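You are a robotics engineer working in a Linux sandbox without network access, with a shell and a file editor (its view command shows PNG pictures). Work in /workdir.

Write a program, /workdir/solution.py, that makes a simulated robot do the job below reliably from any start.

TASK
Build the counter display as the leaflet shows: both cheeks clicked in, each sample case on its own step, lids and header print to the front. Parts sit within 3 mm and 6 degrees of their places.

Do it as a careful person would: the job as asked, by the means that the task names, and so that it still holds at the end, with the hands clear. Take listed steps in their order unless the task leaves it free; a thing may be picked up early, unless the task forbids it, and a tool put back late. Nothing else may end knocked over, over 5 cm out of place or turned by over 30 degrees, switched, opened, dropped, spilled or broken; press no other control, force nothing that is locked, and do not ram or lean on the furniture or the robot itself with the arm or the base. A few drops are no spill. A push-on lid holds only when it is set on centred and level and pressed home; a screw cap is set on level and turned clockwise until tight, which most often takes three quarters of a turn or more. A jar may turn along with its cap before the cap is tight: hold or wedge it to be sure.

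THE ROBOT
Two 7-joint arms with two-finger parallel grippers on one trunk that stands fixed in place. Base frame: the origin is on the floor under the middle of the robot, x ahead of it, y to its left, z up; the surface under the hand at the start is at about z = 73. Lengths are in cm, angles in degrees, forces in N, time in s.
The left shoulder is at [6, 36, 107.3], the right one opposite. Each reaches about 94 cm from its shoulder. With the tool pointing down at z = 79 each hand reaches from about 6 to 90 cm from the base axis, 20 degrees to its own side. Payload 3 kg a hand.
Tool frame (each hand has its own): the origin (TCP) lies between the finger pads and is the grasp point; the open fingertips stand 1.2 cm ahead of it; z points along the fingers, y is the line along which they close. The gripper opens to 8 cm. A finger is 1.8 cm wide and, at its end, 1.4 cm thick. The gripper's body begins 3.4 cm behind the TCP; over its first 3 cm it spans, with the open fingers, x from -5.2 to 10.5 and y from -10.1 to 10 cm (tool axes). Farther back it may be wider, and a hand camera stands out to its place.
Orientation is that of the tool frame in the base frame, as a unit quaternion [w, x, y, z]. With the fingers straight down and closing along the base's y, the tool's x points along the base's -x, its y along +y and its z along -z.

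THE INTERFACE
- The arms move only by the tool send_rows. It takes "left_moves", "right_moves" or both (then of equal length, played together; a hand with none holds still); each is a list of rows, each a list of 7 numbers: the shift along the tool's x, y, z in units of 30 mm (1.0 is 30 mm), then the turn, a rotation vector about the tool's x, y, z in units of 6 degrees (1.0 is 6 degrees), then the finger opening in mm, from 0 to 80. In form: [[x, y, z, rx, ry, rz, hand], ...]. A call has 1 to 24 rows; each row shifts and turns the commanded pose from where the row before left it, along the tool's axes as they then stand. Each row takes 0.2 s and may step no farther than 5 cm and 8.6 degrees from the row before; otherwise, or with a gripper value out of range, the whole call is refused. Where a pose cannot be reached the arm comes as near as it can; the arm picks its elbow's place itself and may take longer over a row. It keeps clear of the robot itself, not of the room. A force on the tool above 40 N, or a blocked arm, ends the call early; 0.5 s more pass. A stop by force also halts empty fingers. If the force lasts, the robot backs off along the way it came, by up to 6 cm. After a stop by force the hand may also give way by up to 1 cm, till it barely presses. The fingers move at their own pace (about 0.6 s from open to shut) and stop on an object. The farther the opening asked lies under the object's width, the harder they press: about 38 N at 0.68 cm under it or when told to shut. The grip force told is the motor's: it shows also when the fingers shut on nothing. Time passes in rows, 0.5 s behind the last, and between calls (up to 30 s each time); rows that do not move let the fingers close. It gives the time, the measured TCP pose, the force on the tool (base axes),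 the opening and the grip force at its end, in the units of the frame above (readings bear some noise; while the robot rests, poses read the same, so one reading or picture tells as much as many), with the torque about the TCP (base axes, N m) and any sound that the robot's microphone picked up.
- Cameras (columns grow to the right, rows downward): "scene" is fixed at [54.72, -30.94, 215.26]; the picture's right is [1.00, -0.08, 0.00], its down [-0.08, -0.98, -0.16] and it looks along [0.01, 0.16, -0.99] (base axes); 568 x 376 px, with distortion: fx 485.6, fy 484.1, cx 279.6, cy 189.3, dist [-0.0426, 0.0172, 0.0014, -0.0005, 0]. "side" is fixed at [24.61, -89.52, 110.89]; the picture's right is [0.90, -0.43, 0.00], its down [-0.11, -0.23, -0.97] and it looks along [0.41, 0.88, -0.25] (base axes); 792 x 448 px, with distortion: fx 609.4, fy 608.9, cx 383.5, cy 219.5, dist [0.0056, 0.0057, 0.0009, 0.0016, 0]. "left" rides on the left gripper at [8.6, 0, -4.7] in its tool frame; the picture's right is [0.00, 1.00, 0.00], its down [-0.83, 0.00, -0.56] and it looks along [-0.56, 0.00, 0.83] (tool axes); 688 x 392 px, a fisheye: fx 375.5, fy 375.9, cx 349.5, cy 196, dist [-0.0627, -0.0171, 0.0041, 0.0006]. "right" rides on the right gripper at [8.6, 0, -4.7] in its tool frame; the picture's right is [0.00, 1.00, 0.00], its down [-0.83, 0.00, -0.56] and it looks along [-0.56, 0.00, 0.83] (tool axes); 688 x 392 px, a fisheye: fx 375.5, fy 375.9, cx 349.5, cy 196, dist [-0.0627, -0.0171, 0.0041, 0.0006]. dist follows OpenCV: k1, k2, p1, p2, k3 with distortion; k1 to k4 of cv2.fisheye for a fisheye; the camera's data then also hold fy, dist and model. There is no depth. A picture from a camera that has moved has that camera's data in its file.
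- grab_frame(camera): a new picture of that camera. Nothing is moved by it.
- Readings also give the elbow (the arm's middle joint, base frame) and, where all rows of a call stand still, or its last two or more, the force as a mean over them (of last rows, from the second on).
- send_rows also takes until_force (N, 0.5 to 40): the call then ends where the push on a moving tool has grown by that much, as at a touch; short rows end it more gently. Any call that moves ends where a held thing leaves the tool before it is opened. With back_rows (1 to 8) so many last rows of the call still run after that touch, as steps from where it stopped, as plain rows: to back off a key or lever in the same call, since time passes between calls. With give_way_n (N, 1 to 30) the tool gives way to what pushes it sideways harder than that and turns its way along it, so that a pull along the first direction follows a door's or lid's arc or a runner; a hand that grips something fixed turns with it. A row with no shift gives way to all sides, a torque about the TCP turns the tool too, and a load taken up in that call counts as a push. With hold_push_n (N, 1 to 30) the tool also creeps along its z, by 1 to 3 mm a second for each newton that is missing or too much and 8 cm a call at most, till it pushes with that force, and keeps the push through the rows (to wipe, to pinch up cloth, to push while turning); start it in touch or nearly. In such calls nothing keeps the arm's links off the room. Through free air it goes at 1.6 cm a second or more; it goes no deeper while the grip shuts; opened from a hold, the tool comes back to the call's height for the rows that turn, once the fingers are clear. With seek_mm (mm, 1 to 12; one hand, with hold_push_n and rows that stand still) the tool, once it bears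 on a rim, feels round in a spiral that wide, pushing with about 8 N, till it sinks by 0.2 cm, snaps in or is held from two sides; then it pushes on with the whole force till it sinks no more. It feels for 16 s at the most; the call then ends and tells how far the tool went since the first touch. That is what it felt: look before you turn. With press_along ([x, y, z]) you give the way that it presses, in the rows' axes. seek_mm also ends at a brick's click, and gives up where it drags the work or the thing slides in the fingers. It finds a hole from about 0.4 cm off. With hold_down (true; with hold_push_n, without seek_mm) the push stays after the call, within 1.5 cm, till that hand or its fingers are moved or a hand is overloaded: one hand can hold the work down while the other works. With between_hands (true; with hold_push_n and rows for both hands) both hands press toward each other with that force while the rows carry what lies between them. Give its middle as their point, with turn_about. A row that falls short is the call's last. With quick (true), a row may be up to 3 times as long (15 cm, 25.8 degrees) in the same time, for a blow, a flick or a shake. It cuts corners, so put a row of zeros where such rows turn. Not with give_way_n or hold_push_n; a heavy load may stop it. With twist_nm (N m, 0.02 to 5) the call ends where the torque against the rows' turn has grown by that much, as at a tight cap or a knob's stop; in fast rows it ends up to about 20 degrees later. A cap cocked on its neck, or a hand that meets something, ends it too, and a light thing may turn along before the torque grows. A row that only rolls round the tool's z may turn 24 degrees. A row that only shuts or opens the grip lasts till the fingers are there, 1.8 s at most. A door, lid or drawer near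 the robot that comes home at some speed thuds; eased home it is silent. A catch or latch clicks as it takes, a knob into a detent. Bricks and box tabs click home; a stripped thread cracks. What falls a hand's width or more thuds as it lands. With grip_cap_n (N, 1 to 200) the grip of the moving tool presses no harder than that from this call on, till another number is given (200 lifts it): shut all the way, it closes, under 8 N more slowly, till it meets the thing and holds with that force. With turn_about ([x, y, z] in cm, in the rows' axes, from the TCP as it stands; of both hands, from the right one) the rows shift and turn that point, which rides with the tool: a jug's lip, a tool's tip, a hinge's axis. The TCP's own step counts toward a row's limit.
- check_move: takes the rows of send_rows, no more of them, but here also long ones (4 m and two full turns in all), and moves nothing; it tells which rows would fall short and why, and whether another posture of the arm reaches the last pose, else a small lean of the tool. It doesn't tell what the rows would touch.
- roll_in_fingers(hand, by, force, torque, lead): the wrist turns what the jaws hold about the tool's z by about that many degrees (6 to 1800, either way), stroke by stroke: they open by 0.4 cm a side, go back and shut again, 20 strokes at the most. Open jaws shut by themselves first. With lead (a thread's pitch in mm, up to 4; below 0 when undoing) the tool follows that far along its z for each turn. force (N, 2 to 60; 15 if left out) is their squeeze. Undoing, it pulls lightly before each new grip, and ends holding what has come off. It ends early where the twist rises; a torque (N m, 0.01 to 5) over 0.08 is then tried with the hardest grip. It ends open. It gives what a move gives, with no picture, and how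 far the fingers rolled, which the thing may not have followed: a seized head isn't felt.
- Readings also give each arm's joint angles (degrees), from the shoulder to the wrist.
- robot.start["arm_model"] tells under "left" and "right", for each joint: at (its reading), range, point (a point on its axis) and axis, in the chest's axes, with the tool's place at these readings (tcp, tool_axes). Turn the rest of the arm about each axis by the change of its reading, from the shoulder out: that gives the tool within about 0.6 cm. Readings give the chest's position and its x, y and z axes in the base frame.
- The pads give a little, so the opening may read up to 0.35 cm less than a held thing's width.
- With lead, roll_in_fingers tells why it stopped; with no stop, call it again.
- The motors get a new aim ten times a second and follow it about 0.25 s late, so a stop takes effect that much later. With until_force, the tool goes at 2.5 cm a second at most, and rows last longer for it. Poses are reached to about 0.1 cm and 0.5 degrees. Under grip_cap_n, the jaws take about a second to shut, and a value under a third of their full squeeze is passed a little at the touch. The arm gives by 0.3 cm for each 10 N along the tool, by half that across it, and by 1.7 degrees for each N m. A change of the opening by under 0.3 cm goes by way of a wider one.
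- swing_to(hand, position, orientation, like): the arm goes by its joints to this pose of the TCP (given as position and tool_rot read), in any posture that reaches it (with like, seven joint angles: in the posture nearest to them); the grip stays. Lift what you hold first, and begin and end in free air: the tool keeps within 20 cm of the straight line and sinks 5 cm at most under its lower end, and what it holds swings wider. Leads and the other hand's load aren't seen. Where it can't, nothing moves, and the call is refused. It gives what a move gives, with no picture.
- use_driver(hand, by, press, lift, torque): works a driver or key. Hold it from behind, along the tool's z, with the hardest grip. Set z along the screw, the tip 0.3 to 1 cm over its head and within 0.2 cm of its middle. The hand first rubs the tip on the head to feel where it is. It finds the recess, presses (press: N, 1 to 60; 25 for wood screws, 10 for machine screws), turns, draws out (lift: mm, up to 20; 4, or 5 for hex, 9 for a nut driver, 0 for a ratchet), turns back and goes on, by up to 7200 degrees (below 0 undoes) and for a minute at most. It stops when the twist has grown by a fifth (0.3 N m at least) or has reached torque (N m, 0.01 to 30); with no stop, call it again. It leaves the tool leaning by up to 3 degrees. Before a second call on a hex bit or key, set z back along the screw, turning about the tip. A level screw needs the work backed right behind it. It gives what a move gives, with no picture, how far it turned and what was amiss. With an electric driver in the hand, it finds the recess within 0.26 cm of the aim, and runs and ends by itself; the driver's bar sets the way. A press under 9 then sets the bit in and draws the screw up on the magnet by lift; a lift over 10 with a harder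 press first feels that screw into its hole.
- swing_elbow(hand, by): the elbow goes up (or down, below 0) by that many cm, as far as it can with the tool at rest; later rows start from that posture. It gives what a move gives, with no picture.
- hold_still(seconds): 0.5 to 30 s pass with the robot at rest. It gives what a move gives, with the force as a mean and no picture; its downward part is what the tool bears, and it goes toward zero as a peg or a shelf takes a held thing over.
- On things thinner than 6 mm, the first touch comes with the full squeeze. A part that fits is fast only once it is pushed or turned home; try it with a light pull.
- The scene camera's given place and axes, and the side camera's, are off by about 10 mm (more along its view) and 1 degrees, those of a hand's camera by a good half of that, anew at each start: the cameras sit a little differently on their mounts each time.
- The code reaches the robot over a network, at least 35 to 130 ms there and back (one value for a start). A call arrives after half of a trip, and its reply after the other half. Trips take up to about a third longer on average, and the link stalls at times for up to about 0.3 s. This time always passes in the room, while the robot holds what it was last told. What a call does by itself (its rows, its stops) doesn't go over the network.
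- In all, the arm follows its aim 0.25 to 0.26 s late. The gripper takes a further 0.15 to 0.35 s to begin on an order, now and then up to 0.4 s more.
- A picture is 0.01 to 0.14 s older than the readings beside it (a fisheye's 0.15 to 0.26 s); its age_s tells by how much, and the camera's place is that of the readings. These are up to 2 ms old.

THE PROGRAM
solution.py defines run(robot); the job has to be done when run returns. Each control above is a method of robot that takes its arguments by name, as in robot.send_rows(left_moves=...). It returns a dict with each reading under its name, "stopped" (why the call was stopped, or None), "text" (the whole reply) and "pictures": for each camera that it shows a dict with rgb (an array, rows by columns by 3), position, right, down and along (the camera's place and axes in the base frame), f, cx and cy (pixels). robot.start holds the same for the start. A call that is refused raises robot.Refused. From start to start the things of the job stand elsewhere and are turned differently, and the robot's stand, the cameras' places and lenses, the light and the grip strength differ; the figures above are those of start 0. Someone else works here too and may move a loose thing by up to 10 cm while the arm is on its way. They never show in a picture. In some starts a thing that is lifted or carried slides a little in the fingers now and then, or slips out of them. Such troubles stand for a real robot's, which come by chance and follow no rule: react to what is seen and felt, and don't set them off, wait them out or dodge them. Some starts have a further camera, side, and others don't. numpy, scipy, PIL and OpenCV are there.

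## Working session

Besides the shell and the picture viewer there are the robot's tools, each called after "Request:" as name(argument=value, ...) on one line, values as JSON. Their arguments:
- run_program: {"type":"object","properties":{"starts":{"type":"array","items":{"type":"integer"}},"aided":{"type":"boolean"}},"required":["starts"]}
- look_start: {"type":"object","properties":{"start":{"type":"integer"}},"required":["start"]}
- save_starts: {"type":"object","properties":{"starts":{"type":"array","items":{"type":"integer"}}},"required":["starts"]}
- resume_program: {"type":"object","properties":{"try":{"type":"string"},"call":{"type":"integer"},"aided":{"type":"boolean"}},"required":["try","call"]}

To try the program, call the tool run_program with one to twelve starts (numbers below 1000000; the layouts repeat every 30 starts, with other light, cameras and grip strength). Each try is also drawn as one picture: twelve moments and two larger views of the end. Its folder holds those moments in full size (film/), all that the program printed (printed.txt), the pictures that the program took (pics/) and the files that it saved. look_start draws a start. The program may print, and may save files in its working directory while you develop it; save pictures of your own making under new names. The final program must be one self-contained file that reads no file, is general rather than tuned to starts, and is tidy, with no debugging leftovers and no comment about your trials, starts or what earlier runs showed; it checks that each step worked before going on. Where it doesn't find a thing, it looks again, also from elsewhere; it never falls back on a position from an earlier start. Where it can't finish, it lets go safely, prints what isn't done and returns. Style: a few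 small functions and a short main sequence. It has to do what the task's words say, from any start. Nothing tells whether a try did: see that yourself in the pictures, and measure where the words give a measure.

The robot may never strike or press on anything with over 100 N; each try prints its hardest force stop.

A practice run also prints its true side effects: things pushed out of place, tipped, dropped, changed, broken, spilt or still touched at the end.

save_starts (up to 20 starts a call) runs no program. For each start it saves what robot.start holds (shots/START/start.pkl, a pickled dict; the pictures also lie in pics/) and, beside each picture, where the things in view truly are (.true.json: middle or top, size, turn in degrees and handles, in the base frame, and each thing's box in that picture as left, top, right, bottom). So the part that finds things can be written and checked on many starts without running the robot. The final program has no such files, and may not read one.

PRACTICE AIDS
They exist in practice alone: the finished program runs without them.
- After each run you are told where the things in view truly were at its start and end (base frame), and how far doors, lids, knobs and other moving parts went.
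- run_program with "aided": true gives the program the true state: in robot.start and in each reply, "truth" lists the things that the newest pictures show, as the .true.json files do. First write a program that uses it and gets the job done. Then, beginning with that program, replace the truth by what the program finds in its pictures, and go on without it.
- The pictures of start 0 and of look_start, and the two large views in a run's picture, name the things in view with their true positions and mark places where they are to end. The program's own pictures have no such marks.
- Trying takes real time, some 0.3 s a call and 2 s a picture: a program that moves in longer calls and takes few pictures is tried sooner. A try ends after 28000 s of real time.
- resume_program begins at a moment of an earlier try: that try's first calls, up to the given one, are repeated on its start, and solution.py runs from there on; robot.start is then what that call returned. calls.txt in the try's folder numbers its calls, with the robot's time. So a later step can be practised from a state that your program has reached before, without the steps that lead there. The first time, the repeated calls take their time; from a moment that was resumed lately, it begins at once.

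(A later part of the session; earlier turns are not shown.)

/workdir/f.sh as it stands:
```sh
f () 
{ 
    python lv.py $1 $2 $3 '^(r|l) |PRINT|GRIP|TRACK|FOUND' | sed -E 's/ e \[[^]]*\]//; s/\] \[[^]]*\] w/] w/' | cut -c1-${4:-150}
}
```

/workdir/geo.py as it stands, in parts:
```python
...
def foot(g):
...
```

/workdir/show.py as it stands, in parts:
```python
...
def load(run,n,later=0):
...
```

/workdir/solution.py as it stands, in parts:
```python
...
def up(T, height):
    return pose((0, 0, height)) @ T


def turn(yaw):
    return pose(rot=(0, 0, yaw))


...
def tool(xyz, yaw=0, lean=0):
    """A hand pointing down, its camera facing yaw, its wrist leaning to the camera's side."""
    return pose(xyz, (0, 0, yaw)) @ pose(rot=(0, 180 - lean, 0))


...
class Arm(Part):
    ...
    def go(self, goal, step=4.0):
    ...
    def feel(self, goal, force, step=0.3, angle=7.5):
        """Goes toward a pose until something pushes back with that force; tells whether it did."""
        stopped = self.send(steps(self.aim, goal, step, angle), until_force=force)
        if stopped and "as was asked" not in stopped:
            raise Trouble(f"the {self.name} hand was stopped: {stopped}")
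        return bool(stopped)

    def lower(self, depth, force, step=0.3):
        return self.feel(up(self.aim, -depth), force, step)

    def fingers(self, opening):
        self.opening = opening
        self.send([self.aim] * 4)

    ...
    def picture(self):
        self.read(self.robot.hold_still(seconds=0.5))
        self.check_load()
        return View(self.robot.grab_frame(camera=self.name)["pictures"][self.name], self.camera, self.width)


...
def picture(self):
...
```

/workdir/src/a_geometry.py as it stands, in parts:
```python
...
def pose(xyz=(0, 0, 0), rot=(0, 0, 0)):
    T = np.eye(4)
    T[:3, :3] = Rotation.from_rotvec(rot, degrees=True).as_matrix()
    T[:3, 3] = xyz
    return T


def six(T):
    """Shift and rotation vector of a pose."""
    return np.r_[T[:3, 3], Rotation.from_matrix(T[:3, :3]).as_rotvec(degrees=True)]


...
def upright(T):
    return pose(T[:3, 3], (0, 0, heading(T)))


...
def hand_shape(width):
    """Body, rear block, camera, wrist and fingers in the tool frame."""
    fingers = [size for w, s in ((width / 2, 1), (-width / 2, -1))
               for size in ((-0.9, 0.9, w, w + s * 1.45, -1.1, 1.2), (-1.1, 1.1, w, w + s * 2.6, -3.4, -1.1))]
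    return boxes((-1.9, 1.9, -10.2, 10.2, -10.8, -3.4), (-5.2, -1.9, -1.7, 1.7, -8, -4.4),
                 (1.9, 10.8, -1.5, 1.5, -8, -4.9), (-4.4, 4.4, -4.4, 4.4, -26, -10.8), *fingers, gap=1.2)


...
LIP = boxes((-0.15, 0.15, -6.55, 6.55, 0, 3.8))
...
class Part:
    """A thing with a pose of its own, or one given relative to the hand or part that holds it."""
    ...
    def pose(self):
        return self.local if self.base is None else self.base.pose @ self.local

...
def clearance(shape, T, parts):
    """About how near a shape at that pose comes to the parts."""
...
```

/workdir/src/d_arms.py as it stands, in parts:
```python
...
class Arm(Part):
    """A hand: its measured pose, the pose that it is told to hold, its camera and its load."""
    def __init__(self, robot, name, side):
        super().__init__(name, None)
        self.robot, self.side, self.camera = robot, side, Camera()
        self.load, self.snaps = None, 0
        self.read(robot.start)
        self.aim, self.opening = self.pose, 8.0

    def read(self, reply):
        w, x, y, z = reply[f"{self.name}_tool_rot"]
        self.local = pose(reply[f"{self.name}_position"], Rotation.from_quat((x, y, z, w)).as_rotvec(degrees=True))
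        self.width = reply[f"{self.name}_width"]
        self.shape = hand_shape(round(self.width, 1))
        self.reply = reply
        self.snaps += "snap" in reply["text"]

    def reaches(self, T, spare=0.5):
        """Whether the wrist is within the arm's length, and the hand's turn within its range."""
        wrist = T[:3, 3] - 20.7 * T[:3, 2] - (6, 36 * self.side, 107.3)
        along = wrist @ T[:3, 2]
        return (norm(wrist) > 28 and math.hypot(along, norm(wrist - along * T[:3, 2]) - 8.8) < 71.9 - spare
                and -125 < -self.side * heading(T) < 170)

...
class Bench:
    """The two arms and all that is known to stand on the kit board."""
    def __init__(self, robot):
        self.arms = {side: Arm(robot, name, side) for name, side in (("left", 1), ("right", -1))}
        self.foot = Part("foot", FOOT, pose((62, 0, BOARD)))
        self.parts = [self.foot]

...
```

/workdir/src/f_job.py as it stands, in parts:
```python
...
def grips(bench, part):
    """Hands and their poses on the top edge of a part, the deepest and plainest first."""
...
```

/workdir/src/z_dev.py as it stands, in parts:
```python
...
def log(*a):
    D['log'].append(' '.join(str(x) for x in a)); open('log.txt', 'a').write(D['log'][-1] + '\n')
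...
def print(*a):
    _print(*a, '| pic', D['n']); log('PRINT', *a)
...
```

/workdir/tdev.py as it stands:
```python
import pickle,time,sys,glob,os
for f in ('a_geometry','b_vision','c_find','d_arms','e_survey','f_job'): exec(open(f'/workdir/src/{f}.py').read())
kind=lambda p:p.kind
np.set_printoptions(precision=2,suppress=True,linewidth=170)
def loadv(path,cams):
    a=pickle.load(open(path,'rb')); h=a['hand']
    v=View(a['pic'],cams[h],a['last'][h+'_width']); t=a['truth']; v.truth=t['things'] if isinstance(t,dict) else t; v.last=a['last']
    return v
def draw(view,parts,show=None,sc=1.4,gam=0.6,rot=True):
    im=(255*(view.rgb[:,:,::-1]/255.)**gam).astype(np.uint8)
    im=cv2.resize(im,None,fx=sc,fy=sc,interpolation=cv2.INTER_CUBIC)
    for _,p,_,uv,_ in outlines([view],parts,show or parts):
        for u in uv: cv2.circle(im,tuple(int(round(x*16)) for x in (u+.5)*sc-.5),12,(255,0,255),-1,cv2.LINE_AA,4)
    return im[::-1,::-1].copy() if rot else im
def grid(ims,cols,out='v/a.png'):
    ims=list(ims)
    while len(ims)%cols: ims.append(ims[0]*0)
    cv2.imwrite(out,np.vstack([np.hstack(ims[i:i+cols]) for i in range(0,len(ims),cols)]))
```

```bash
cd /workdir && cat lv.py; grep -n -E "set_down" runs/013_start29/log.txt | tail -12 | cut -c1-220; echo; grep -n -E "set_down|TRACK inspect.*case" runs/013_start25/log.txt | head -26| cut -c1-220
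```

```text
import sys,re
# lv.py run from to [filter-regex]
run=sys.argv[1]; a=int(sys.argv[2]); b=int(sys.argv[3]); f=sys.argv[4] if len(sys.argv)>4 else '.'
n=0
for l in open(f'runs/{run}/log.txt'):
    if l.startswith('pic '): n=int(l.split()[1]); continue
    if not a<=n<=b or re.match(r'  File|Traceback|    [a-z_]{2}|\s*[~^]',l): continue
    l=re.sub(r' +',' ',l.strip()).replace('[ ','[').replace(' ]',']').replace('. ',' ').replace('.]',']').replace('-0 ','0 ').replace('-0]','0]').replace(', ',' ').replace("{'until_force': ",'{').replace('insert/gauge','gauge')
    l=re.sub(r"'stopped in row \d+ \(\w+ hand\): ","'",l)
    l=re.sub(r'(?<![0-9])0\.','.',l)
    if re.search(f,l): print(n,l[:230])
771:    r insert/set_down 1  [71.35  1.54 94.92] e [ 0.03  0.12 -0.17 -0.09  0.    0.07] F [0.8, 0.7, -1.7] [-0.02, -0.02, 0.01] w 2.46 t 743.2 
772:    r insert/set_down 1  [71.37  1.45 94.82] e [ 0.05  0.03  0.03 -0.09  0.    0.07] F [0.0, 0.2, -0.5] [0.01, -0.01, -0.02] w 2.46 t 743.9 
773:    r insert/set_down 1  [71.31  1.35 94.55] e [-0.01 -0.07  0.06 -0.09  0.    0.07] F [0.1, -0.3, -0.1] [0.0, 0.05, 0.04] w 2.46 t 744.7 
774:    r insert/set_down 17 {'until_force': 4} [71.28  1.36 89.51] e [-0.04 -0.06  0.06 -0.09  0.    0.07] F [0.7, 0.7, -0.7] [-0.01, 0.02, 0.03] w 2.46 t 748.7 
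775:    r insert/set_down 8 {'until_force': 2.5} [71.32  0.96 89.45] e [-0.01  0.19  0.   -0.09  0.    0.07] F [-0.2, 0.2, -0.2] [0.02, -0.01, -0.04] w 2.46 t 751.0 ['stopped in row 8 (right hand): touch']
776:    r insert/set_down 1  [71.32  1.28 89.48] e [-0.   -0.02  0.03 -0.09  0.    0.07] F [-0.2, 0.9, -0.7] [-0.01, 0.06, 0.03] w 2.46 t 751.8 
818:    r insert/set_down 1  [75.32  1.35 97.07] e [ 0.06 -0.06  0.04 -0.01  0.16  0.17] F [0.7, 0.8, -1.0] [0.01, -0.04, 0.0] w 2.47 t 789.6 
819:    r insert/set_down 1  [75.28  1.44 96.81] e [ 0.02  0.03  0.08 -0.17  0.16  0.17] F [-0.1, -0.5, -0.4] [0.01, 0.0, 0.03] w 2.47 t 790.4 
820:    r insert/set_down 1  [75.23  1.49 96.47] e [-0.03  0.08  0.04  0.08 -0.24 -0.39] F [0.0, 0.7, -0.9] [0.01, -0.01, 0.01] w 2.47 t 791.2 
821:    r insert/set_down 17 {'until_force': 4} [75.2   1.53 91.51] e [-0.06  0.12  0.06  0.24  0.08 -0.07] F [0.9, -0.5, -1.0] [-0.01, -0.02, -0.04] w 2.47 t 795.2 
822:    r insert/set_down 10 {'until_force': 2.5} [75.17  0.98 91.47] e [-0.1   0.22  0.02  0.24  0.08 -0.07] F [-0.3, 0.4, -0.2] [0.02, 0.0, 0.01] w 2.47 t 798.2 ['stopped in row 10 (right hand): touch']
823:    r insert/set_down 1  [75.23  1.39 91.5 ] e [-0.03  0.03  0.05 -0.17  0.    0.09] F [0.0, 0.3, -1.0] [0.0, 0.0, 0.02] w 2.47 t 799.0 

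472:    r insert/set_down 1  [54.92  0.63 89.2 ] e [-0.02 -0.03  0.02 -0.    0.   -0.06] F [0.1, 0.1, -1.0] [0.0, -0.03, -0.01] w 2.45 t 446.4 
473:    r insert/set_down 1  [54.98  0.71 88.86] e [ 0.04  0.05 -0.02  0.08  0.08 -0.06] F [-0.2, -0.8, 0.2] [-0.01, 0.0, 0.0] w 2.45 t 447.1 
474:    r insert/set_down 1  [54.97  0.66 88.62] e [ 0.03 -0.    0.04 -0.24 -0.4  -0.14] F [0.2, 0.4, -1.0] [-0.02, 0.01, -0.02] w 2.45 t 447.9 
475:    r insert/set_down 18 {'until_force': 4} [55.    0.72 83.38] e [ 0.06  0.06 -0.07 -0.08  0.08 -0.06] F [0.6, -0.3, -0.8] [-0.02, 0.0, 0.0] w 2.45 t 452.1 
476:    r insert/set_down 9 {'until_force': 2.5} [54.99  0.33 83.41] e [ 0.05  0.32 -0.04  0.08  0.08 -0.06] F [-0.3, 1.2, -0.3] [0.02, 0.01, 0.0] w 2.45 t 454.1 ['stopped in row 7 (right hand): touch']
477:    r insert/set_down 1  [54.93  0.62 83.37] e [-0.01 -0.07 -0.08 -0.08  0.08 -0.06] F [0.1, 1.0, 0.3] [0.01, 0.01, 0.04] w 2.45 t 454.9 
478:    r insert/set_down 1  [55.01  0.7  83.5 ] e [ 0.07  0.01  0.05 -0.08  0.08 -0.06] F [0.8, 0.5, -0.2] [-0.02, 0.0, -0.01] w 2.45 t 455.6 
491:TRACK inspect black case moved [-0.08  0.11  0.   -0.    0.   -0.08] err [-0.12  0.16  0.   -0.5   0.  ] sup 0.61
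520:    r insert/set_down 2  [58.93  0.75 91.18] e [-0.04  0.13 -0.02  0.    0.08  0.07] F [-0.2, 0.2, 0.3] [-0.03, 0.03, -0.03] w 2.43 t 490.5 
521:    r insert/set_down 1  [59.02  0.7  90.86] e [ 0.05  0.08 -0.04  0.    0.08  0.07] F [0.4, -0.6, -0.2] [0.0, 0.0, -0.03] w 2.43 t 491.2 
522:    r insert/set_down 1  [58.94  0.59 90.61] e [-0.03 -0.03  0.01  0.    0.08  0.07] F [-0.1, -0.3, -0.5] [0.01, 0.0, -0.03] w 2.43 t 492.0 
523:    r insert/set_down 18 {'until_force': 4} [58.98  0.58 85.3 ] e [ 0.01 -0.04 -0.15  0.    0.08  0.07] F [0.3, -0.1, -0.7] [0.0, 0.03, -0.02] w 2.43 t 496.2 
524:    r insert/set_down 8 {'until_force': 2.5} [58.98  0.32 85.38] e [ 0.01  0.35 -0.07  0.    0.08  0.07] F [0.2, 1.9, -0.7] [0.01, 0.02, 0.03] w 2.43 t 498.1 ['stopped in row 7 (right hand): touch']
525:    r insert/set_down 1  [58.95  0.68 85.47] e [-0.02  0.01  0.02  0.16 -0.08  0.07] F [0.1, 0.0, -0.4] [-0.02, -0.02, 0.02] w 2.43 t 499.0 
538:TRACK inspect red case moved [-0.03 -0.15  0.    0.   -0.   -0.68] err [ 0.03  0.16 -0.   -0.16  0.  ] sup 0.72
567:    r insert/set_down 1  [62.9   0.5  93.08] e [-0.06 -0.08  0.02 -0.33  0.   -0.12] F [-0.2, 0.3, -0.7] [-0.03, 0.0, 0.04] w 2.46 t 533.7 
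568:    r insert/set_down 1  [62.94  0.56 92.74] e [-0.02 -0.02 -0.02  0.08 -0.24  0.37] F [-0.7, 0.1, -0.9] [-0.01, -0.03, 0.0] w 2.46 t 534.5 
569:    r insert/set_down 1  [62.93  0.57 92.38] e [-0.03 -0.01 -0.08  0.08 -0.24 -0.2 ] F [0.7, 0.6, -0.5] [-0.02, 0.04, 0.02] w 2.46 t 535.2 
570:    r insert/set_down 17 {'until_force': 4} [62.91  0.65 87.36] e [-0.05  0.07 -0.09 -0.16  0.16 -0.12] F [-0.3, -1.0, -0.8] [0.02, -0.01, -0.01] w 2.46 t 539.2 
571:    r insert/set_down 9 {'until_force': 2.5} [62.93  0.2  87.55] e [-0.03  0.27  0.1  -0.    0.16 -0.12] F [-0.1, 1.1, 0.0] [-0.02, -0.01, 0.01] w 2.46 t 541.5 ['stopped in row 9 (right hand): touch']
572:    r insert/set_down 1  [62.99  0.51 87.34] e [ 0.03 -0.04 -0.11 -0.    0.16  0.37] F [0.0, 0.5, -0.5] [0.04, -0.02, 0.01] w 2.46 t 542.3 
585:TRACK inspect yellow case moved [-0.43 -0.04 -0.   -0.   -0.   -0.79] err [-0.19  0.07 -0.   -0.25  0.  ] sup 0.57
594:    r insert/set_down 1  [62.85  0.62 88.53] e [-0.09 -0.04  0.04  0.    0.32 -0.18] F [-1.3, -0.2, -0.5] [-0.01, 0.08, -0.08] w 2.45 t 564.1 
595:    r insert/set_down 1  [62.87  0.69 88.2 ] e [-0.07  0.03  0.01 -0.   -0.   -0.18] F [-2.4, 0.3, -0.7] [-0.02, 0.1, -0.01] w 2.47 t 565.0 
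596:    r insert/set_down 1  [62.9   0.65 87.91] e [-0.04 -0.01  0.02  0.08  0.08 -0.18] F [-3.0, -0.2, 0.3] [0.02, 0.17, 0.0] w 2.45 t 565.7 
597:    r insert/set_down 1 {'until_force': 4} [62.9   0.65 87.91] e [-0.04 -0.01 -0.06  0.08  0.08 -0.18] F [-2.5, -0.5, -0.6] [0.0, 0.2, 0.01] w 2.45 t 566.5 
```

```bash
cd /workdir && for s in 18 19 26 27 12; do echo == $s; grep -B3 "PRINT.*slipped" runs/013_start$s/log.txt | sed -E 's/ e \[[^]]*\]//; s/\] \[[^]]*\] w/] w/; s/ +/ /g' | cut -c1-170; done; python show.py 013_start26 2 1.2 48p 49p 013_start18:96p 013_start18:98p
```

```text
== 18
 r pick 4 [ 68.78 -30.69 79.83] F [0.2, -0.8, 0.1] w 2.48 t 745.7 
 r insert 3 [ 68.73 -30.71 81.87] F [-0.7, 0.4, -1.1] w 2.48 t 746.9 
 r insert 4 [ 68.66 -30.77 96.87] F [0.6, -0.4, -0.2] w 0.0 t 748.5 ['heard: thud']
PRINT the red case slipped out of the right hand
== 19
 r pick 4 [ 61.35 -24.06 82.47] F [0.3, 1.4, 0.0] w 0.79 t 201.2 
 r insert 3 [ 61.33 -24.1 84.46] F [0.3, 0.4, -1.7] w 0.79 t 202.4 
 r insert 2 [ 61.36 -24.21 88.84] F [-0.5, 0.5, -0.3] w 0.0 t 203.5 
PRINT the right cheek slipped out of the right hand
--
 l insert 3 [53. 17.78 78.87] F [-0.2, -0.6, 0.2] w 0.25 t 476.1 
 l insert 4 [53.11 17.76 93.89] F [-0.9, -0.6, -0.3] w 0.25 t 477.8 
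 l insert 8 [61.33 -3.12 94.05] F [-0.4, -2.5, -1.0] w 0.02 t 479.9 ['heard: thud', 'stopped in row 8 (left hand): the held thing left the tool']
PRINT the clear lip slipped out of the left hand
== 26
 l insert 3 [57.81 17.74 79.13] F [-0.8, 0.3, -0.2] w 0.24 t 344.4 
 l insert 4 [57.79 17.71 94.21] F [0.5, -0.4, -0.6] w 0.24 t 346.2 
 l insert 8 [67.06 -4.1 94.1 ] F [0.5, -3.0, -1.9] w 0.02 t 348.3 ['heard: thud', 'stopped in row 8 (left hand): the held thing left the tool']
PRINT the clear lip slipped out of the left hand
== 27
 r insert 3 [ 71.85 -37.43 82.03] F [-0.1, 0.3, -0.9] w 2.42 t 643.0 
 r insert 5 [ 71.8 -37.61 98.57] F [0.3, 0.3, -0.5] w 2.42 t 644.9 
 r insert 7 [ 71.5 -14.65 98.36] F [-0.6, 3.3, -0.3] w 0.01 t 646.9 ['heard: thud', 'stopped in row 7 (right hand): the held thing left the tool']
PRINT the green case slipped out of the right hand
== 12
 r insert 13 [ 44.95 -41.79 110.04] F [0.2, -0.9, -0.8] w 2.13 t 391.4 
 l insert 3 [67.35 20.45 90.91] F [0.3, 0.2, -1.0] w 0.27 t 392.6 
 l insert 7 [62.71 -1.42 90.63] F [-1.0, -0.7, -0.6] w 0.02 t 394.6 ['stopped in row 7 (left hand): the held thing left the tool']
PRINT the clear lip slipped out of the left hand
```

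View /workdir/v/a.png

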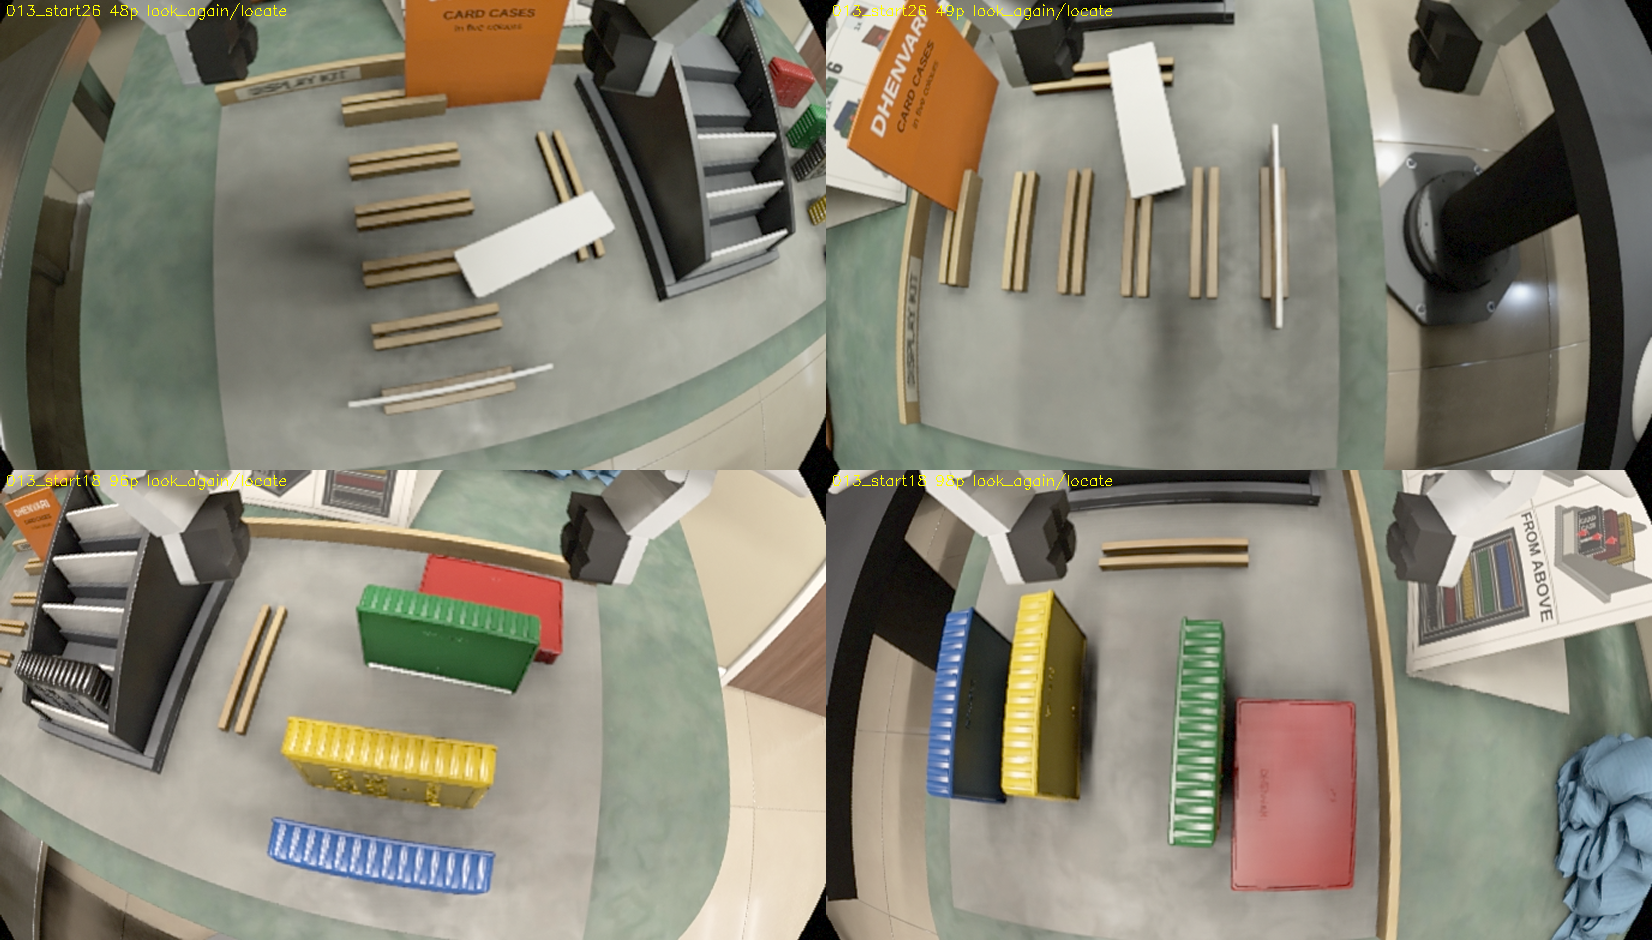

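```bash
cd /workdir && cat > t26.py <<'E'
# where parts lay right after each slip-out
import pickle,glob,sys,re,os,numpy as np
for run in sorted(sum((glob.glob('runs/'+g) for g in sys.argv[1:]),[])):
    if not os.path.exists(run+'/log.txt'): continue
    for m in re.finditer(r'the (\w+) ?(\w*) slipped out.*pic (\d+)',open(run+'/printed.txt').read()):
        n=int(m[3]); key={'case':m[1]+' sample','lip':'lip','cheek':m[1]+' cheek'}.get(m[2],'header')
        T=[t for k in range(n+1,n+6) if os.path.exists(f'{run}/p{k:03d}.pkl') for t in pickle.load(open(f'{run}/p{k:03d}.pkl','rb'))['truth']]
        f=[t for t in T if 'foot' in t['name']]
        if not f: print(run,m[0],'no truth'); continue
        c=np.array(f[0]['centre'])-(0,0,4.9)
        S={(tuple(np.round(t['centre']-c,1).tolist()),t['yaw'],t['tilt']) for t in T if key in t['name']}
        if key=='lip': S={s for s in S if s[2]>1 or 2<abs(s[0][1])<26} or 'in holder or slot'
        print(run[5:],m[1],m[2],n,S)
E
python t26.py '00[89]*' '01*'; . ./f.sh; grep -E "GRIP|PRINT" runs/013_start12/log.txt | head -16; grep -E "TRACK.*lip|fit.*header|FOUND" runs/013_start12/log.txt | head -8 | cut -c1-200
```

```text
runs/009_start14 the red case slipped out of the right hand')  73 | pic 73 no truth
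010_start12 red case 62 {((9.7, -28.6, 4.0), -92.0, 0)}
010_start3 red case 64 {((6.6, -21.4, 4.0), -91.0, 0)}
010_start7 blue case 78 {((-14.8, -27.0, 4.0), -76.0, 0)}
010_start7 blue case 83 {((-29.1, -48.2, -73.0), -112.0, 90)}
011_start3 right cheek 24 {((-0.3, -7.6, 7.8), -93.0, 18), ((-0.3, -8.1, 13.3), -90.0, 4)}
011_start7 yellow case 74 {((-3.2, -14.3, 5.1), -177.0, 0)}
013_start12 clear lip 50 {((-2.3, 25.1, 1.9), -87.0, 0)}
013_start18 red case 93 {((8.1, -33.3, 1.2), -91.0, 90)}
013_start19 right cheek 28 {((-2.2, -13.8, 7.8), -90.0, 0)}
013_start19 clear lip 57 {((-6.1, 20.7, 2.5), -87.0, 6)}
013_start26 clear lip 45 {((-4.9, 18.4, 1.3), -75.0, 90)}
013_start27 green case 77 {((3.2, -23.5, 4.0), -87.0, 0)}
GRIP left cheek left [0.   0.3  8.19] tips 6.80 lean 15 cpu 0.0
GRIP right cheek right [0.   0.3  8.19] tips 6.80 lean 15 cpu 0.0
GRIP header left [ 0.   0.  12.6] tips 11.40 lean 0 cpu 0.1
PRINT no hand can take the clear lip to its place
PRINT no hand can take the clear lip to its place
PRINT no hand can take the clear lip to its place
GRIP clear lip right [ 0.  -3.5  2.8] tips 1.60 lean 0 cpu 3.8
GRIP clear lip left [0.  2.5 2.8] tips 1.60 lean 0 cpu 0.1
PRINT the clear lip slipped out of the left hand
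GRIP clear lip left [0.  2.5 2.8] tips 1.60 lean 0 cpu 0.0
GRIP clear lip left [0.  0.  2.8] tips 1.60 lean 0 cpu 0.0
GRIP clear lip left [0.  0.  2.8] tips 1.60 lean 0 cpu 0.0
PRINT no hand can take the clear lip to its place
GRIP clear lip left [0.   0.   2.94] tips 1.60 lean 10 cpu 0.0
GRIP black case right [0.  0.  5.7] tips 4.50 lean 0 cpu 0.1
GRIP red case right [0.  0.  5.7] tips 4.50 lean 0 cpu 0.1
FOUND [('left cheek', 0.82), ('right cheek', 0.82)]
  fit survey_plates header [13, 14, 15, 1] moved [-0.06  0.04  0.01 -0.    0.33 -0.73] err [ 0.19  0.02  0.   -0.71  1.  ] sup [0.85 0.77 0.58 0.79]
FOUND [('header', 0.78)]
FOUND [('black case', 0.88), ('red case', 0.93), ('yellow case', 0.89), ('green case', 0.92), ('blue case', 0.87)]
  fit slide_header/pick header [29] moved [-0.11  0.    0.    0.    0.21  0.55] err [ 0.11  0.02  0.   -0.16  1.  ] sup [0.89]
  fit slide_header/pick header [29] moved [ 0.01 -0.04  0.   -0.   -0.14 -0.39] err [ 0.09 -0.02  0.   -0.1   1.  ] sup [0.91]
FOUND [('clear lip', 0.9)]
FOUND [('clear lip', 0.89)]
```

```bash
cd /workdir && cat tdev.py | head -30; cat > t27.py <<'E'
from show import *
import types
def bench_of(run,n):
    v,P,A=load(run,n); b=Bench.__new__(Bench); b.foot=P[0]; b.parts=P; b.arms={}
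    for nm,s in (('left',1),('right',-1)):
        a=Arm.__new__(Arm); Part.__init__(a,nm,A[nm].shape,A[nm].local); a.side=s; a.load=None; a.aim=a.pose; b.arms[s]=a
    return b
if __name__=='__main__':
  for run,n,k in (('013_start12',30,0),('013_start12',71,4),('013_start18',32,0)):
    b=bench_of(run,n); lips=[p for p in b.parts if p.kind=='lip']; part=lips[k]
    print(run,n,[(p.name,six(inv(b.foot.pose)@p.pose).round(2).tolist()) for p in b.parts if p.kind=='header' or p is part])
    goal=b.foot.pose@pose((4*k-10,0,1.8+2*k)); shape=hand_shape(2.2); others=[p for p in b.parts if p is not part]
    for arm,grip in grips(b,part)[:7]:
        start,end=upright(part.pose)@grip,goal@grip
        print(arm.name,grip[:3,3],arm.reaches(start),arm.reaches(end),[min((round(clearance(shape,T,[o]),2),o.name) for o in others) for T in (start,end)],round(clearance(shape,grip,[Part('a lip',LIP,np.eye(4))]),2))
E
python t27.py
```

```text
import pickle,time,sys,glob,os
for f in ('a_geometry','b_vision','c_find','d_arms','e_survey','f_job'): exec(open(f'/workdir/src/{f}.py').read())
kind=lambda p:p.kind
np.set_printoptions(precision=2,suppress=True,linewidth=170)
def loadv(path,cams):
    a=pickle.load(open(path,'rb')); h=a['hand']
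    v=View(a['pic'],cams[h],a['last'][h+'_width']); t=a['truth']; v.truth=t['things'] if isinstance(t,dict) else t; v.last=a['last']
    return v
def draw(view,parts,show=None,sc=1.4,gam=0.6,rot=True):
    im=(255*(view.rgb[:,:,::-1]/255.)**gam).astype(np.uint8)
    im=cv2.resize(im,None,fx=sc,fy=sc,interpolation=cv2.INTER_CUBIC)
    for _,p,_,uv,_ in outlines([view],parts,show or parts):
        for u in uv: cv2.circle(im,tuple(int(round(x*16)) for x in (u+.5)*sc-.5),12,(255,0,255),-1,cv2.LINE_AA,4)
    return im[::-1,::-1].copy() if rot else im
def grid(ims,cols,out='v/a.png'):
    ims=list(ims)
    while len(ims)%cols: ims.append(ims[0]*0)
    cv2.imwrite(out,np.vstack([np.hstack(ims[i:i+cols]) for i in range(0,len(ims),cols)]))
013_start12 30 [('header', [9.76, 20.4, 0.02, 0.09, 0.65, -0.3]), ('clear lip', [4.18, 27.34, 0.0, -0.0, 0.0, -0.13])]
left [0.  0.  2.8] True True [(np.float64(-1.51), 'header'), (np.float64(-0.4), 'clear lip')] 0.95
left [0.   0.   2.87] True True [(np.float64(-1.1), 'header'), (np.float64(-0.37), 'clear lip')] 0.95
left [0.   1.25 2.8 ] True True [(np.float64(-0.26), 'header'), (np.float64(-0.4), 'clear lip')] 0.95
left [ 0.   -1.25  2.8 ] True True [(np.float64(-1.05), 'header'), (np.float64(-0.4), 'clear lip')] 0.95
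left [0.   0.   2.94] True True [(np.float64(-0.74), 'header'), (np.float64(-0.29), 'clear lip')] 0.95
left [0.   1.25 2.87] True True [(np.float64(0.06), 'header'), (np.float64(-0.36), 'clear lip')] 0.95
left [ 0.   -1.25  2.87] True True [(np.float64(-1.82), 'header'), (np.float64(-0.34), 'clear lip')] 0.95
013_start12 71 [('header', [9.69, 20.45, 0.02, 0.09, 0.65, -0.34]), ('clear lip', [-6.0, 0.0, 3.8, -0.0, 0.0, -0.0])]
left [0.  0.  2.8] True False [(np.float64(-1.6), 'clear lip'), (np.float64(1.3), 'clear lip')] 0.95
left [0.   0.   2.87] True False [(np.float64(-1.55), 'clear lip'), (np.float64(1.3), 'clear lip')] 0.95
left [0.   1.25 2.8 ] True False [(np.float64(-1.6), 'clear lip'), (np.float64(1.3), 'clear lip')] 0.95
left [ 0.   -1.25  2.8 ] True False [(np.float64(-1.6), 'clear lip'), (np.float64(1.3), 'clear lip')] 0.95
left [0.   0.   2.94] True True [(np.float64(-1.59), 'clear lip'), (np.float64(1.07), 'left cheek')] 0.95
left [0.   1.25 2.87] True True [(np.float64(-1.57), 'clear lip'), (np.float64(1.3), 'clear lip')] 0.95
left [ 0.   -1.25  2.87] True False [(np.float64(-1.55), 'clear lip'), (np.float64(1.3), 'clear lip')] 0.95
013_start18 32 [('header', [10.18, 20.47, -0.01, 0.01, 0.16, -0.61]), ('clear lip', [4.59, 27.38, 0.0, -0.0, -0.0, -0.5])]
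left [0.  0.  2.8] True True [(np.float64(-1.58), 'header'), (np.float64(-0.11), 'clear lip')] 0.95
left [0.   0.   2.87] True True [(np.float64(-1.15), 'header'), (np.float64(-0.11), 'clear lip')] 0.95
left [0.   1.25 2.8 ] True True [(np.float64(-0.33), 'header'), (np.float64(-0.1), 'clear lip')] 0.95
left [ 0.   -1.25  2.8 ] True True [(np.float64(-0.97), 'header'), (np.float64(-0.12), 'clear lip')] 0.95
left [0.   0.   2.94] True True [(np.float64(-0.81), 'header'), (np.float64(-0.11), 'clear lip')] 0.95
left [0.   1.25 2.87] True True [(np.float64(-0.01), 'header'), (np.float64(-0.1), 'clear lip')] 0.95
left [ 0.   -1.25  2.87] True True [(np.float64(-1.75), 'header'), (np.float64(-0.12), 'clear lip')] 0.95
```

```bash
cd /workdir && cat > t28.py <<'E'
from show import *
for run in sorted(glob.glob('runs/01[13]*')):
    run=run[5:]
    v,P,A=load(run,17); F=inv(P[0].pose)
    print(run,[np.round(six(F@p.pose)[[0,1,5]],1).tolist() for p in P if p.kind=='lip'])
E
python t28.py; python show.py 013_start12 2 1.0 13 14 15 1
```

```text
011_start11 [[4.0, 27.4, 0.0], [-0.6, 27.4, 0.0], [-5.4, 27.4, 0.0], [-10.0, 27.4, 0.0], [-14.6, 27.4, 0.0]]
011_start12 [[4.0, 27.4, -0.0], [-0.8, 27.4, -0.0], [-5.2, 27.4, -0.0], [-9.8, 27.4, -0.0], [-14.4, 27.4, -0.0]]
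011_start14 [[4.0, 27.4, 0.0], [-0.6, 27.4, 0.0], [-5.2, 27.4, 0.0], [-9.8, 27.4, 0.0], [-14.4, 27.4, 0.0]]
011_start2 [[3.8, 27.4, 0.0], [-0.8, 27.2, 0.0], [-5.4, 27.4, 0.0], [-10.0, 27.4, 0.0], [-14.6, 27.4, 0.0]]
011_start3 [[3.8, 27.4, 0.0], [-0.8, 27.4, 0.0], [-5.4, 27.4, 0.0], [-10.0, 27.4, 0.0], [-14.6, 27.4, 0.0]]
011_start7 [[4.0, 27.4, -0.0], [-0.6, 27.4, -0.0], [-5.2, 27.4, -0.0], [-9.8, 27.4, -0.0], [-14.4, 27.4, -0.0]]
013_start11 [[3.8, 27.6, 0.0], [-0.6, 27.4, 0.0], [-5.4, 27.4, 0.0], [-10.0, 27.4, 0.0], [-14.6, 27.4, 0.0]]
013_start12 [[4.0, 27.4, 0.0], [-0.6, 27.4, 0.0], [-5.4, 27.4, 0.0], [-9.8, 27.4, 0.0], [-11.6, 4.0, 0.0]]
013_start18 [[4.0, 27.4, -0.0], [-5.2, 27.6, -0.0], [-9.8, 27.4, -0.0], [-11.4, 4.4, -0.0], [-14.4, 27.4, -0.0]]
013_start19 [[3.8, 27.4, 0.0], [-0.8, 27.4, 0.0], [-5.2, 27.4, 0.0], [-9.8, 27.4, 0.0], [-14.4, 27.4, 0.0]]
013_start20 [[3.8, 27.4, -0.0], [-0.8, 27.4, -0.0], [-5.4, 27.4, -0.0], [-10.0, 27.4, -0.0], [-14.6, 27.4, -0.0]]
013_start21 [[4.0, 27.6, -0.0], [-0.6, 27.4, -0.0], [-5.2, 27.4, -0.0], [-9.8, 27.6, -0.0], [-14.4, 27.4, -0.0]]
013_start24 [[4.0, 27.4, 0.0], [-0.6, 27.4, 0.0], [-5.2, 27.4, 0.0], [-9.8, 27.4, 0.0], [-14.4, 27.4, 0.0]]
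013_start25 [[4.0, 27.4, -0.0], [-0.6, 27.4, -0.0], [-5.2, 27.4, -0.0], [-9.8, 27.4, -0.0], [-14.4, 27.4, -0.0]]
013_start26 [[4.0, 27.4, 0.0], [-0.6, 27.4, 0.0], [-5.2, 27.4, 0.0], [-9.8, 27.4, 0.0], [-14.4, 27.4, 0.0]]
013_start27 [[4.0, 27.4, -0.0], [-0.6, 27.4, -0.0], [-5.2, 27.4, -0.0], [-9.8, 27.4, -0.0], [-14.4, 27.4, -0.0]]
013_start29 [[4.0, 27.6, -0.0], [-0.6, 27.4, -0.0], [-5.2, 27.4, -0.0], [-9.8, 27.4, -0.0], [-14.4, 27.6, -0.0]]
013_start6 [[4.0, 27.6, -0.0], [-0.6, 27.6, -0.0], [-5.2, 27.6, -0.0], [-9.8, 27.4, -0.0], [-14.4, 27.4, -0.0]]
```

View /workdir/v/a.png

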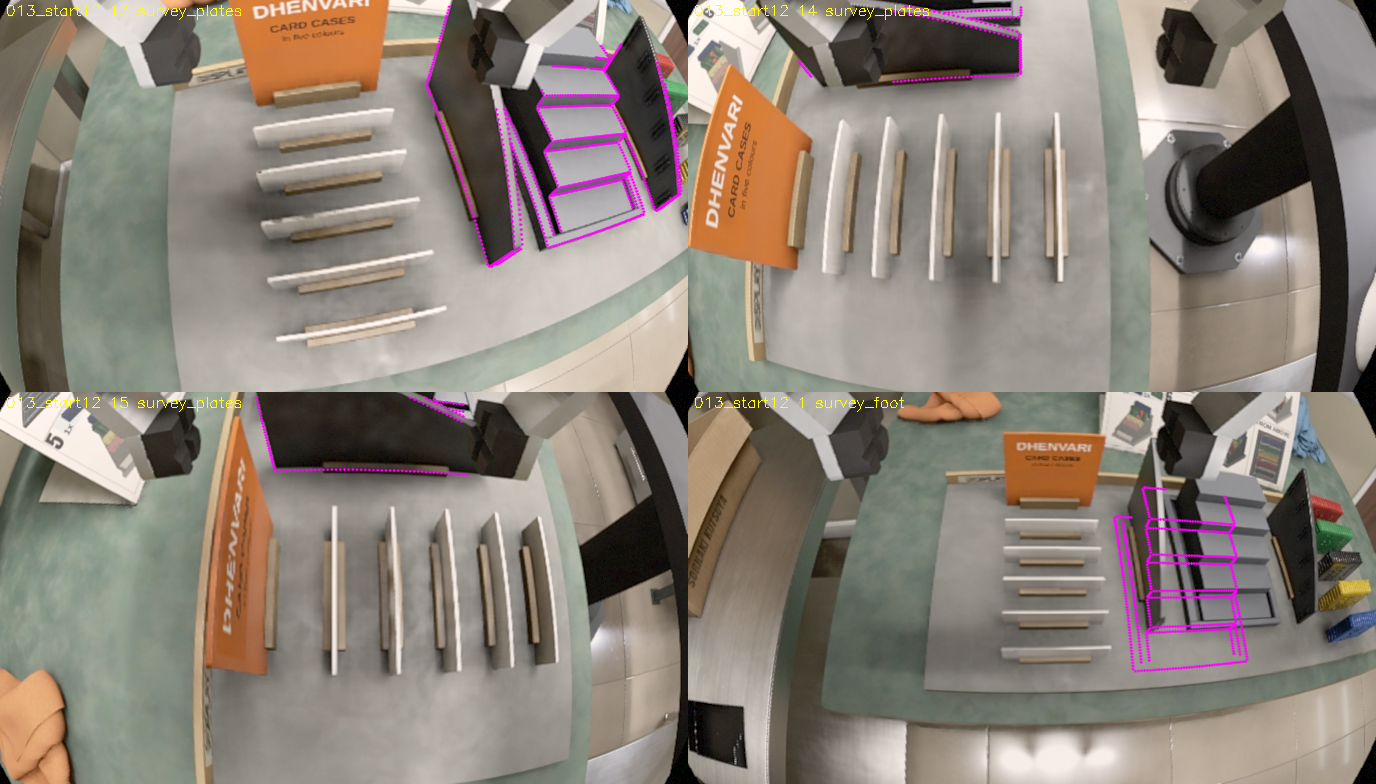

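```bash
cd /workdir && grep -n -E " 74[6-9]\.| 75[0-3]\." runs/013_start18/calls.txt | cut -c1-140; head -3 runs/013_start18/calls.txt | cut -c1-200; python - <<'E'
import pickle
a=pickle.load(open('/workdir/runs/013_start18/p098.pkl','rb'))
for t in a['truth']: print({k:v for k,v in t.items() if k!='box'})
E
```

```text
463:463 746.9 s send_rows
464:464 748.5 s send_rows
465:465 749.5 s send_rows
466:466 750.6 s send_rows
467:467 752.4 s send_rows
468:468 753.5 s send_rows
1 1.2 s send_rows
2 2.8 s send_rows
3 3.9 s hold_still
{'name': 'display lip', 'centre': [63.5, 0.6, 85.9], 'size': [13.1, 0.3, 3.8], 'yaw': -90.0, 'tilt': 0, 'foot_top_z': [84.0, 87.8]}
{'name': 'display lip', 'centre': [55.4, 0.6, 81.9], 'size': [13.1, 0.3, 3.8], 'yaw': -90.0, 'tilt': 0, 'foot_top_z': [80.0, 83.8]}
{'name': 'display lip', 'centre': [51.4, 0.6, 79.9], 'size': [13.1, 0.3, 3.8], 'yaw': -90.0, 'tilt': 0, 'foot_top_z': [78.0, 81.8]}
{'name': 'display lip', 'centre': [47.4, 0.5, 77.9], 'size': [13.1, 0.3, 3.8], 'yaw': -90.0, 'tilt': 0, 'foot_top_z': [76.0, 79.8]}
{'name': 'display lip', 'centre': [59.5, 0.6, 83.9], 'size': [13.1, 0.3, 3.8], 'yaw': -90.0, 'tilt': 0, 'foot_top_z': [82.0, 85.8]}
{'name': 'black sample case', 'centre': [49.5, 0.5, 80.0], 'size': [12.5, 2.5, 8.0], 'yaw': -90.0, 'tilt': 0, 'foot_top_z': [76.0, 84.0]}
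{'name': 'red sample case', 'centre': [65.6, -32.7, 75.4], 'size': [12.5, 2.5, 8.0], 'yaw': -91.0, 'tilt': 90, 'foot_top_z': [74.2, 76.7]}
{'name': 'yellow sample case', 'centre': [49.4, -27.2, 78.2], 'size': [12.5, 2.5, 8.0], 'yaw': -88.0, 'tilt': 0, 'foot_top_z': [74.2, 82.2]}
{'name': 'green sample case', 'centre': [59.7, -29.4, 78.2], 'size': [12.5, 2.5, 8.0], 'yaw': 88.0, 'tilt': 0, 'foot_top_z': [74.2, 82.2]}
{'name': 'blue sample case', 'centre': [43.3, -27.9, 78.2], 'size': [12.5, 2.5, 8.0], 'yaw': -88.0, 'tilt': 0, 'foot_top_z': [74.2, 82.2]}
{'name': 'header card', 'centre': [67.3, 20.5, 81.8], 'size': [13.1, 0.3, 15.2], 'yaw': -90.0, 'tilt': 0, 'foot_top_z': [74.2, 89.4]}
{'name': 'left cheek', 'centre': [57.5, 7.4, 82.6], 'size': [1.2, 21.3, 15.6], 'yaw': -90.0, 'tilt': 0, 'foot_top_z': [74.8, 90.4]}
{'name': 'right cheek', 'centre': [57.5, -6.2, 82.6], 'size': [1.2, 21.3, 15.6], 'yaw': -90.0, 'tilt': 0, 'foot_top_z': [74.8, 90.4]}
{'name': 'stepped display foot', 'centre': [57.5, 0.6, 79.1], 'size': [17.6, 23.2, 9.8], 'yaw': -90.0, 'tilt': 0, 'foot_top_z': [74.2, 84.0]}
{'name': 'display kit board', 'centre': [55.8, 0.5, 74.8], 'size': [88.0, 34.0, 3.6], 'yaw': -90.0, 'tilt': 0, 'foot_top_z': [73.0, 76.6]}
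{'name': 'leaflet', 'centre': [88.3, -4.4, 86.3], 'size': [42.0, 19.3, 26.5], 'yaw': -100.0, 'tilt': 0, 'foot_top_z': [73.0, 99.5]}
```

```bash
cd /workdir && cat > x1.py <<'E'

def T_(robot, key):
    t = robot.grab_frame(camera='scene').get('truth'); t = t['things'] if isinstance(t, dict) else t
    t = [q for q in t if key in q['name']]
    print(key, [(q['centre'], q['yaw'], q['tilt']) for q in t]); return t[0] if t else None
def run(robot):
    b = Bench(robot); a = b.arms[-1]
    t = T_(robot, 'red sample'); c = np.array(t['centre'])
    if t['tilt'] != 90: return
    a.opening = 0
    a.go(tool((c[0], c[1], 95), 0)); a.go(tool((c[0], c[1], 79), 0))
    print('touch', a.lower(2, 3), a.pose[:3, 3])
    a.go(pose((0, -6, -0.05)) @ a.aim, 1); print(a.reply['right_ft_force'])
    a.go(up(a.aim, 15))
    t = T_(robot, 'red sample'); c = np.array(t['centre'])
    a.opening = 8
    F = pose((c[0], c[1], 76.7), (0, 0, t['yaw'] + 90))        # top centre, x across the case
    a.go(up(F, 15) @ tool((0, 0, 0), 90)); a.picture()
    def hand(x, depth, tilt):                                     # x: of the near fingertip's inner edge
        return F @ pose((x, 0, -depth), (0, -tilt, 0)) @ pose((4.015, 0, 1.2)) @ tool((0, 0, 0), 90)
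    a.go(hand(-4.5, -1, 10)); a.go(hand(-4.5, 0.5, 10), 1)
    print(a.feel(hand(-3.7, 0.5, 10), 4, 0.1), a.reply['right_ft_force'], a.width)
    for tilt, depth in ((5, .4), (3, .3), (1, .3), (0, .4), (0, 0.8), (0, 1.4), (0, 2)):
        r = a.feel(hand(-3.7, depth, tilt), 8, 0.1, 1)
        print(tilt, depth, r, (inv(F) @ a.pose)[:3, 3], a.reply['right_ft_force'], a.reply['right_ft_torque'], a.width)
    a.picture(); T_(robot, 'red sample')
    a.fingers(0); print(a.width, a.reply['right_grip_force'])
    a.go(up(a.aim, 6), 1); print(a.width); a.picture(); T_(robot, 'red sample')
E
cat src/[a-z]_*.py x1.py > solution.py
```

```text
(no output)
```

Request:
resume_program(try="013_start18", call=465, aided=true)

```text
start 18: the program ran to its end; ended at 740 s after 1 calls; force stops 0; side effects: none; picture: runs/014_start18/film.png
truly, at the start (base frame, cm): display lip middle [43.3, 28.0, 76.1], turned -90.0 degrees; display lip middle [47.9, 28.0, 76.1], turned -90.0 degrees; display lip middle [52.5, 28.0, 76.1], turned -90.0 degrees; display lip middle [57.1, 28.0, 76.1], turned -90.0 degrees; display lip middle [61.7, 28.0, 76.1], turned -90.0 degrees; black sample case middle [55.5, -27.5, 78.2], turned -88.0 degrees; red sample case middle [68.8, -30.7, 78.2], turned -81.0 degrees; yellow sample case middle [49.4, -27.2, 78.2], turned -88.0 degrees; green sample case middle [60.1, -29.5, 78.2], turned 85.0 degrees; blue sample case middle [43.3, -27.9, 78.2], turned -88.0 degrees; header card middle [67.1, 28.0, 81.8], turned -90.0 degrees; left cheek middle [56.8, 14.8, 82.0], turned -90.0 degrees; right cheek middle [56.8, -13.8, 82.0], turned -90.0 degrees; stepped display foot middle [57.8, 0.5, 79.1], turned -90.0 degrees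; display kit board middle [55.8, 0.5, 74.8], turned -90.0 degrees
truly, at the end (base frame, cm): display lip middle [43.1, 28.0, 76.1], turned -90.0 degrees; display lip middle [55.4, 0.4, 81.9], turned -90.0 degrees; display lip middle [51.5, 0.4, 79.9], turned -90.0 degrees; display lip middle [47.4, 0.4, 77.9], turned -90.0 degrees; display lip middle [61.6, 28.0, 76.1], turned -90.0 degrees; black sample case middle [48.1, 0.5, 81.4], turned -91.0 degrees; red sample case middle [68.8, -30.7, 78.2], turned -80.0 degrees; yellow sample case middle [49.4, -27.2, 78.2], turned -88.0 degrees; green sample case middle [60.1, -29.5, 78.2], turned 86.0 degrees; blue sample case middle [43.3, -27.9, 78.2], turned -88.0 degrees; header card middle [66.9, 21.2, 81.8], turned -90.0 degrees; left cheek middle [57.5, 7.3, 82.6], turned -90.0 degrees; right cheek middle [57.5, -6.3, 82.6], turned -90.0 degrees; leaflet middle [88.3, -4.4, 86.3], turned -100.0 degrees; stepped display foot middle [57.5, 0.5, 79.1], turned -90.0 degrees; blue t-shirt middle [100.5, -39.2, 77.4]
red sample [([68.8, -30.7, 78.2], -80.0, 0)] | pic 0
```

```bash
cd /workdir && cat > x1.py <<'E'

def T_(robot, key):
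    t = robot.grab_frame(camera='scene').get('truth'); t = t['things'] if isinstance(t, dict) else t
    t = [q for q in t if key in q['name']]
    print(key, [(q['centre'], q['yaw'], q['tilt']) for q in t]); return t[0] if t else None
def run(robot):
    b = Bench(robot); a = b.arms[-1]
    a.go(tool((45, -42, 110), 0)); b.arms[1].go(tool((45, 42, 110), 0))
    t = T_(robot, 'red sample'); c = np.array(t['centre'])
    a.opening = 3.4
    a.go(tool((c[0], c[1], 90), 90)); a.go(tool((c[0], c[1], 80), 90 + t['yaw'] + 90), 1); a.fingers(0)
    a.go(up(a.aim, 10)); p = (c[0] - 12, c[1] - 8.3)
    a.go(tool((*p, 90), 0)); a.go(tool((*p, 80.2), 0), 1); a.fingers(3.0); a.go(up(a.aim, 2.8), 1); a.go(pose((0, -5, 0)) @ a.aim, 0.5); a.go(up(a.aim, 15))
    a.go(tool((45, -42, 110), 0))
    t = T_(robot, 'red sample'); c = np.array(t['centre'])
    if t['tilt'] != 90: return
    a.opening = 8
    F = pose((c[0], c[1], 76.7), (0, 0, (t['yaw'] + 90) % 180 - 90)) @ turn(-90)        # top centre, x across the case
    a.go(up(F, 15) @ tool((0, 0, 0), 90)); a.picture()
    def hand(x, depth, tilt):                                     # x: of the near fingertip's inner edge
        return F @ pose((x, 0, -depth), (0, tilt, 0)) @ pose((-4.015, 0, 1.2)) @ tool((0, 0, 0), 90)
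    a.go(hand(4.5, -1, 10)); a.go(hand(4.5, 0.5, 10), 1)
    print(a.feel(hand(3.7, 0.5, 10), 4, 0.1), a.reply['right_ft_force'], a.width)
    for tilt, depth in ((5, .4), (3, .3), (1, .3), (0, .4), (0, 0.8), (0, 1.2)):
        r = a.feel(hand(3.7, depth, tilt), 8, 0.1, 1)
        print(tilt, depth, r, (inv(F) @ a.pose)[:3, 3], a.reply['right_ft_force'], a.reply['right_ft_torque'], a.width)
    a.picture()
    a.fingers(0); print(a.width, a.reply['right_grip_force'])
    a.go(up(a.aim, 6), 1); print(a.width); a.picture(); T_(robot, 'red sample')
E
cat src/[a-z]_*.py x1.py > solution.py
```

```text
(no output)
```

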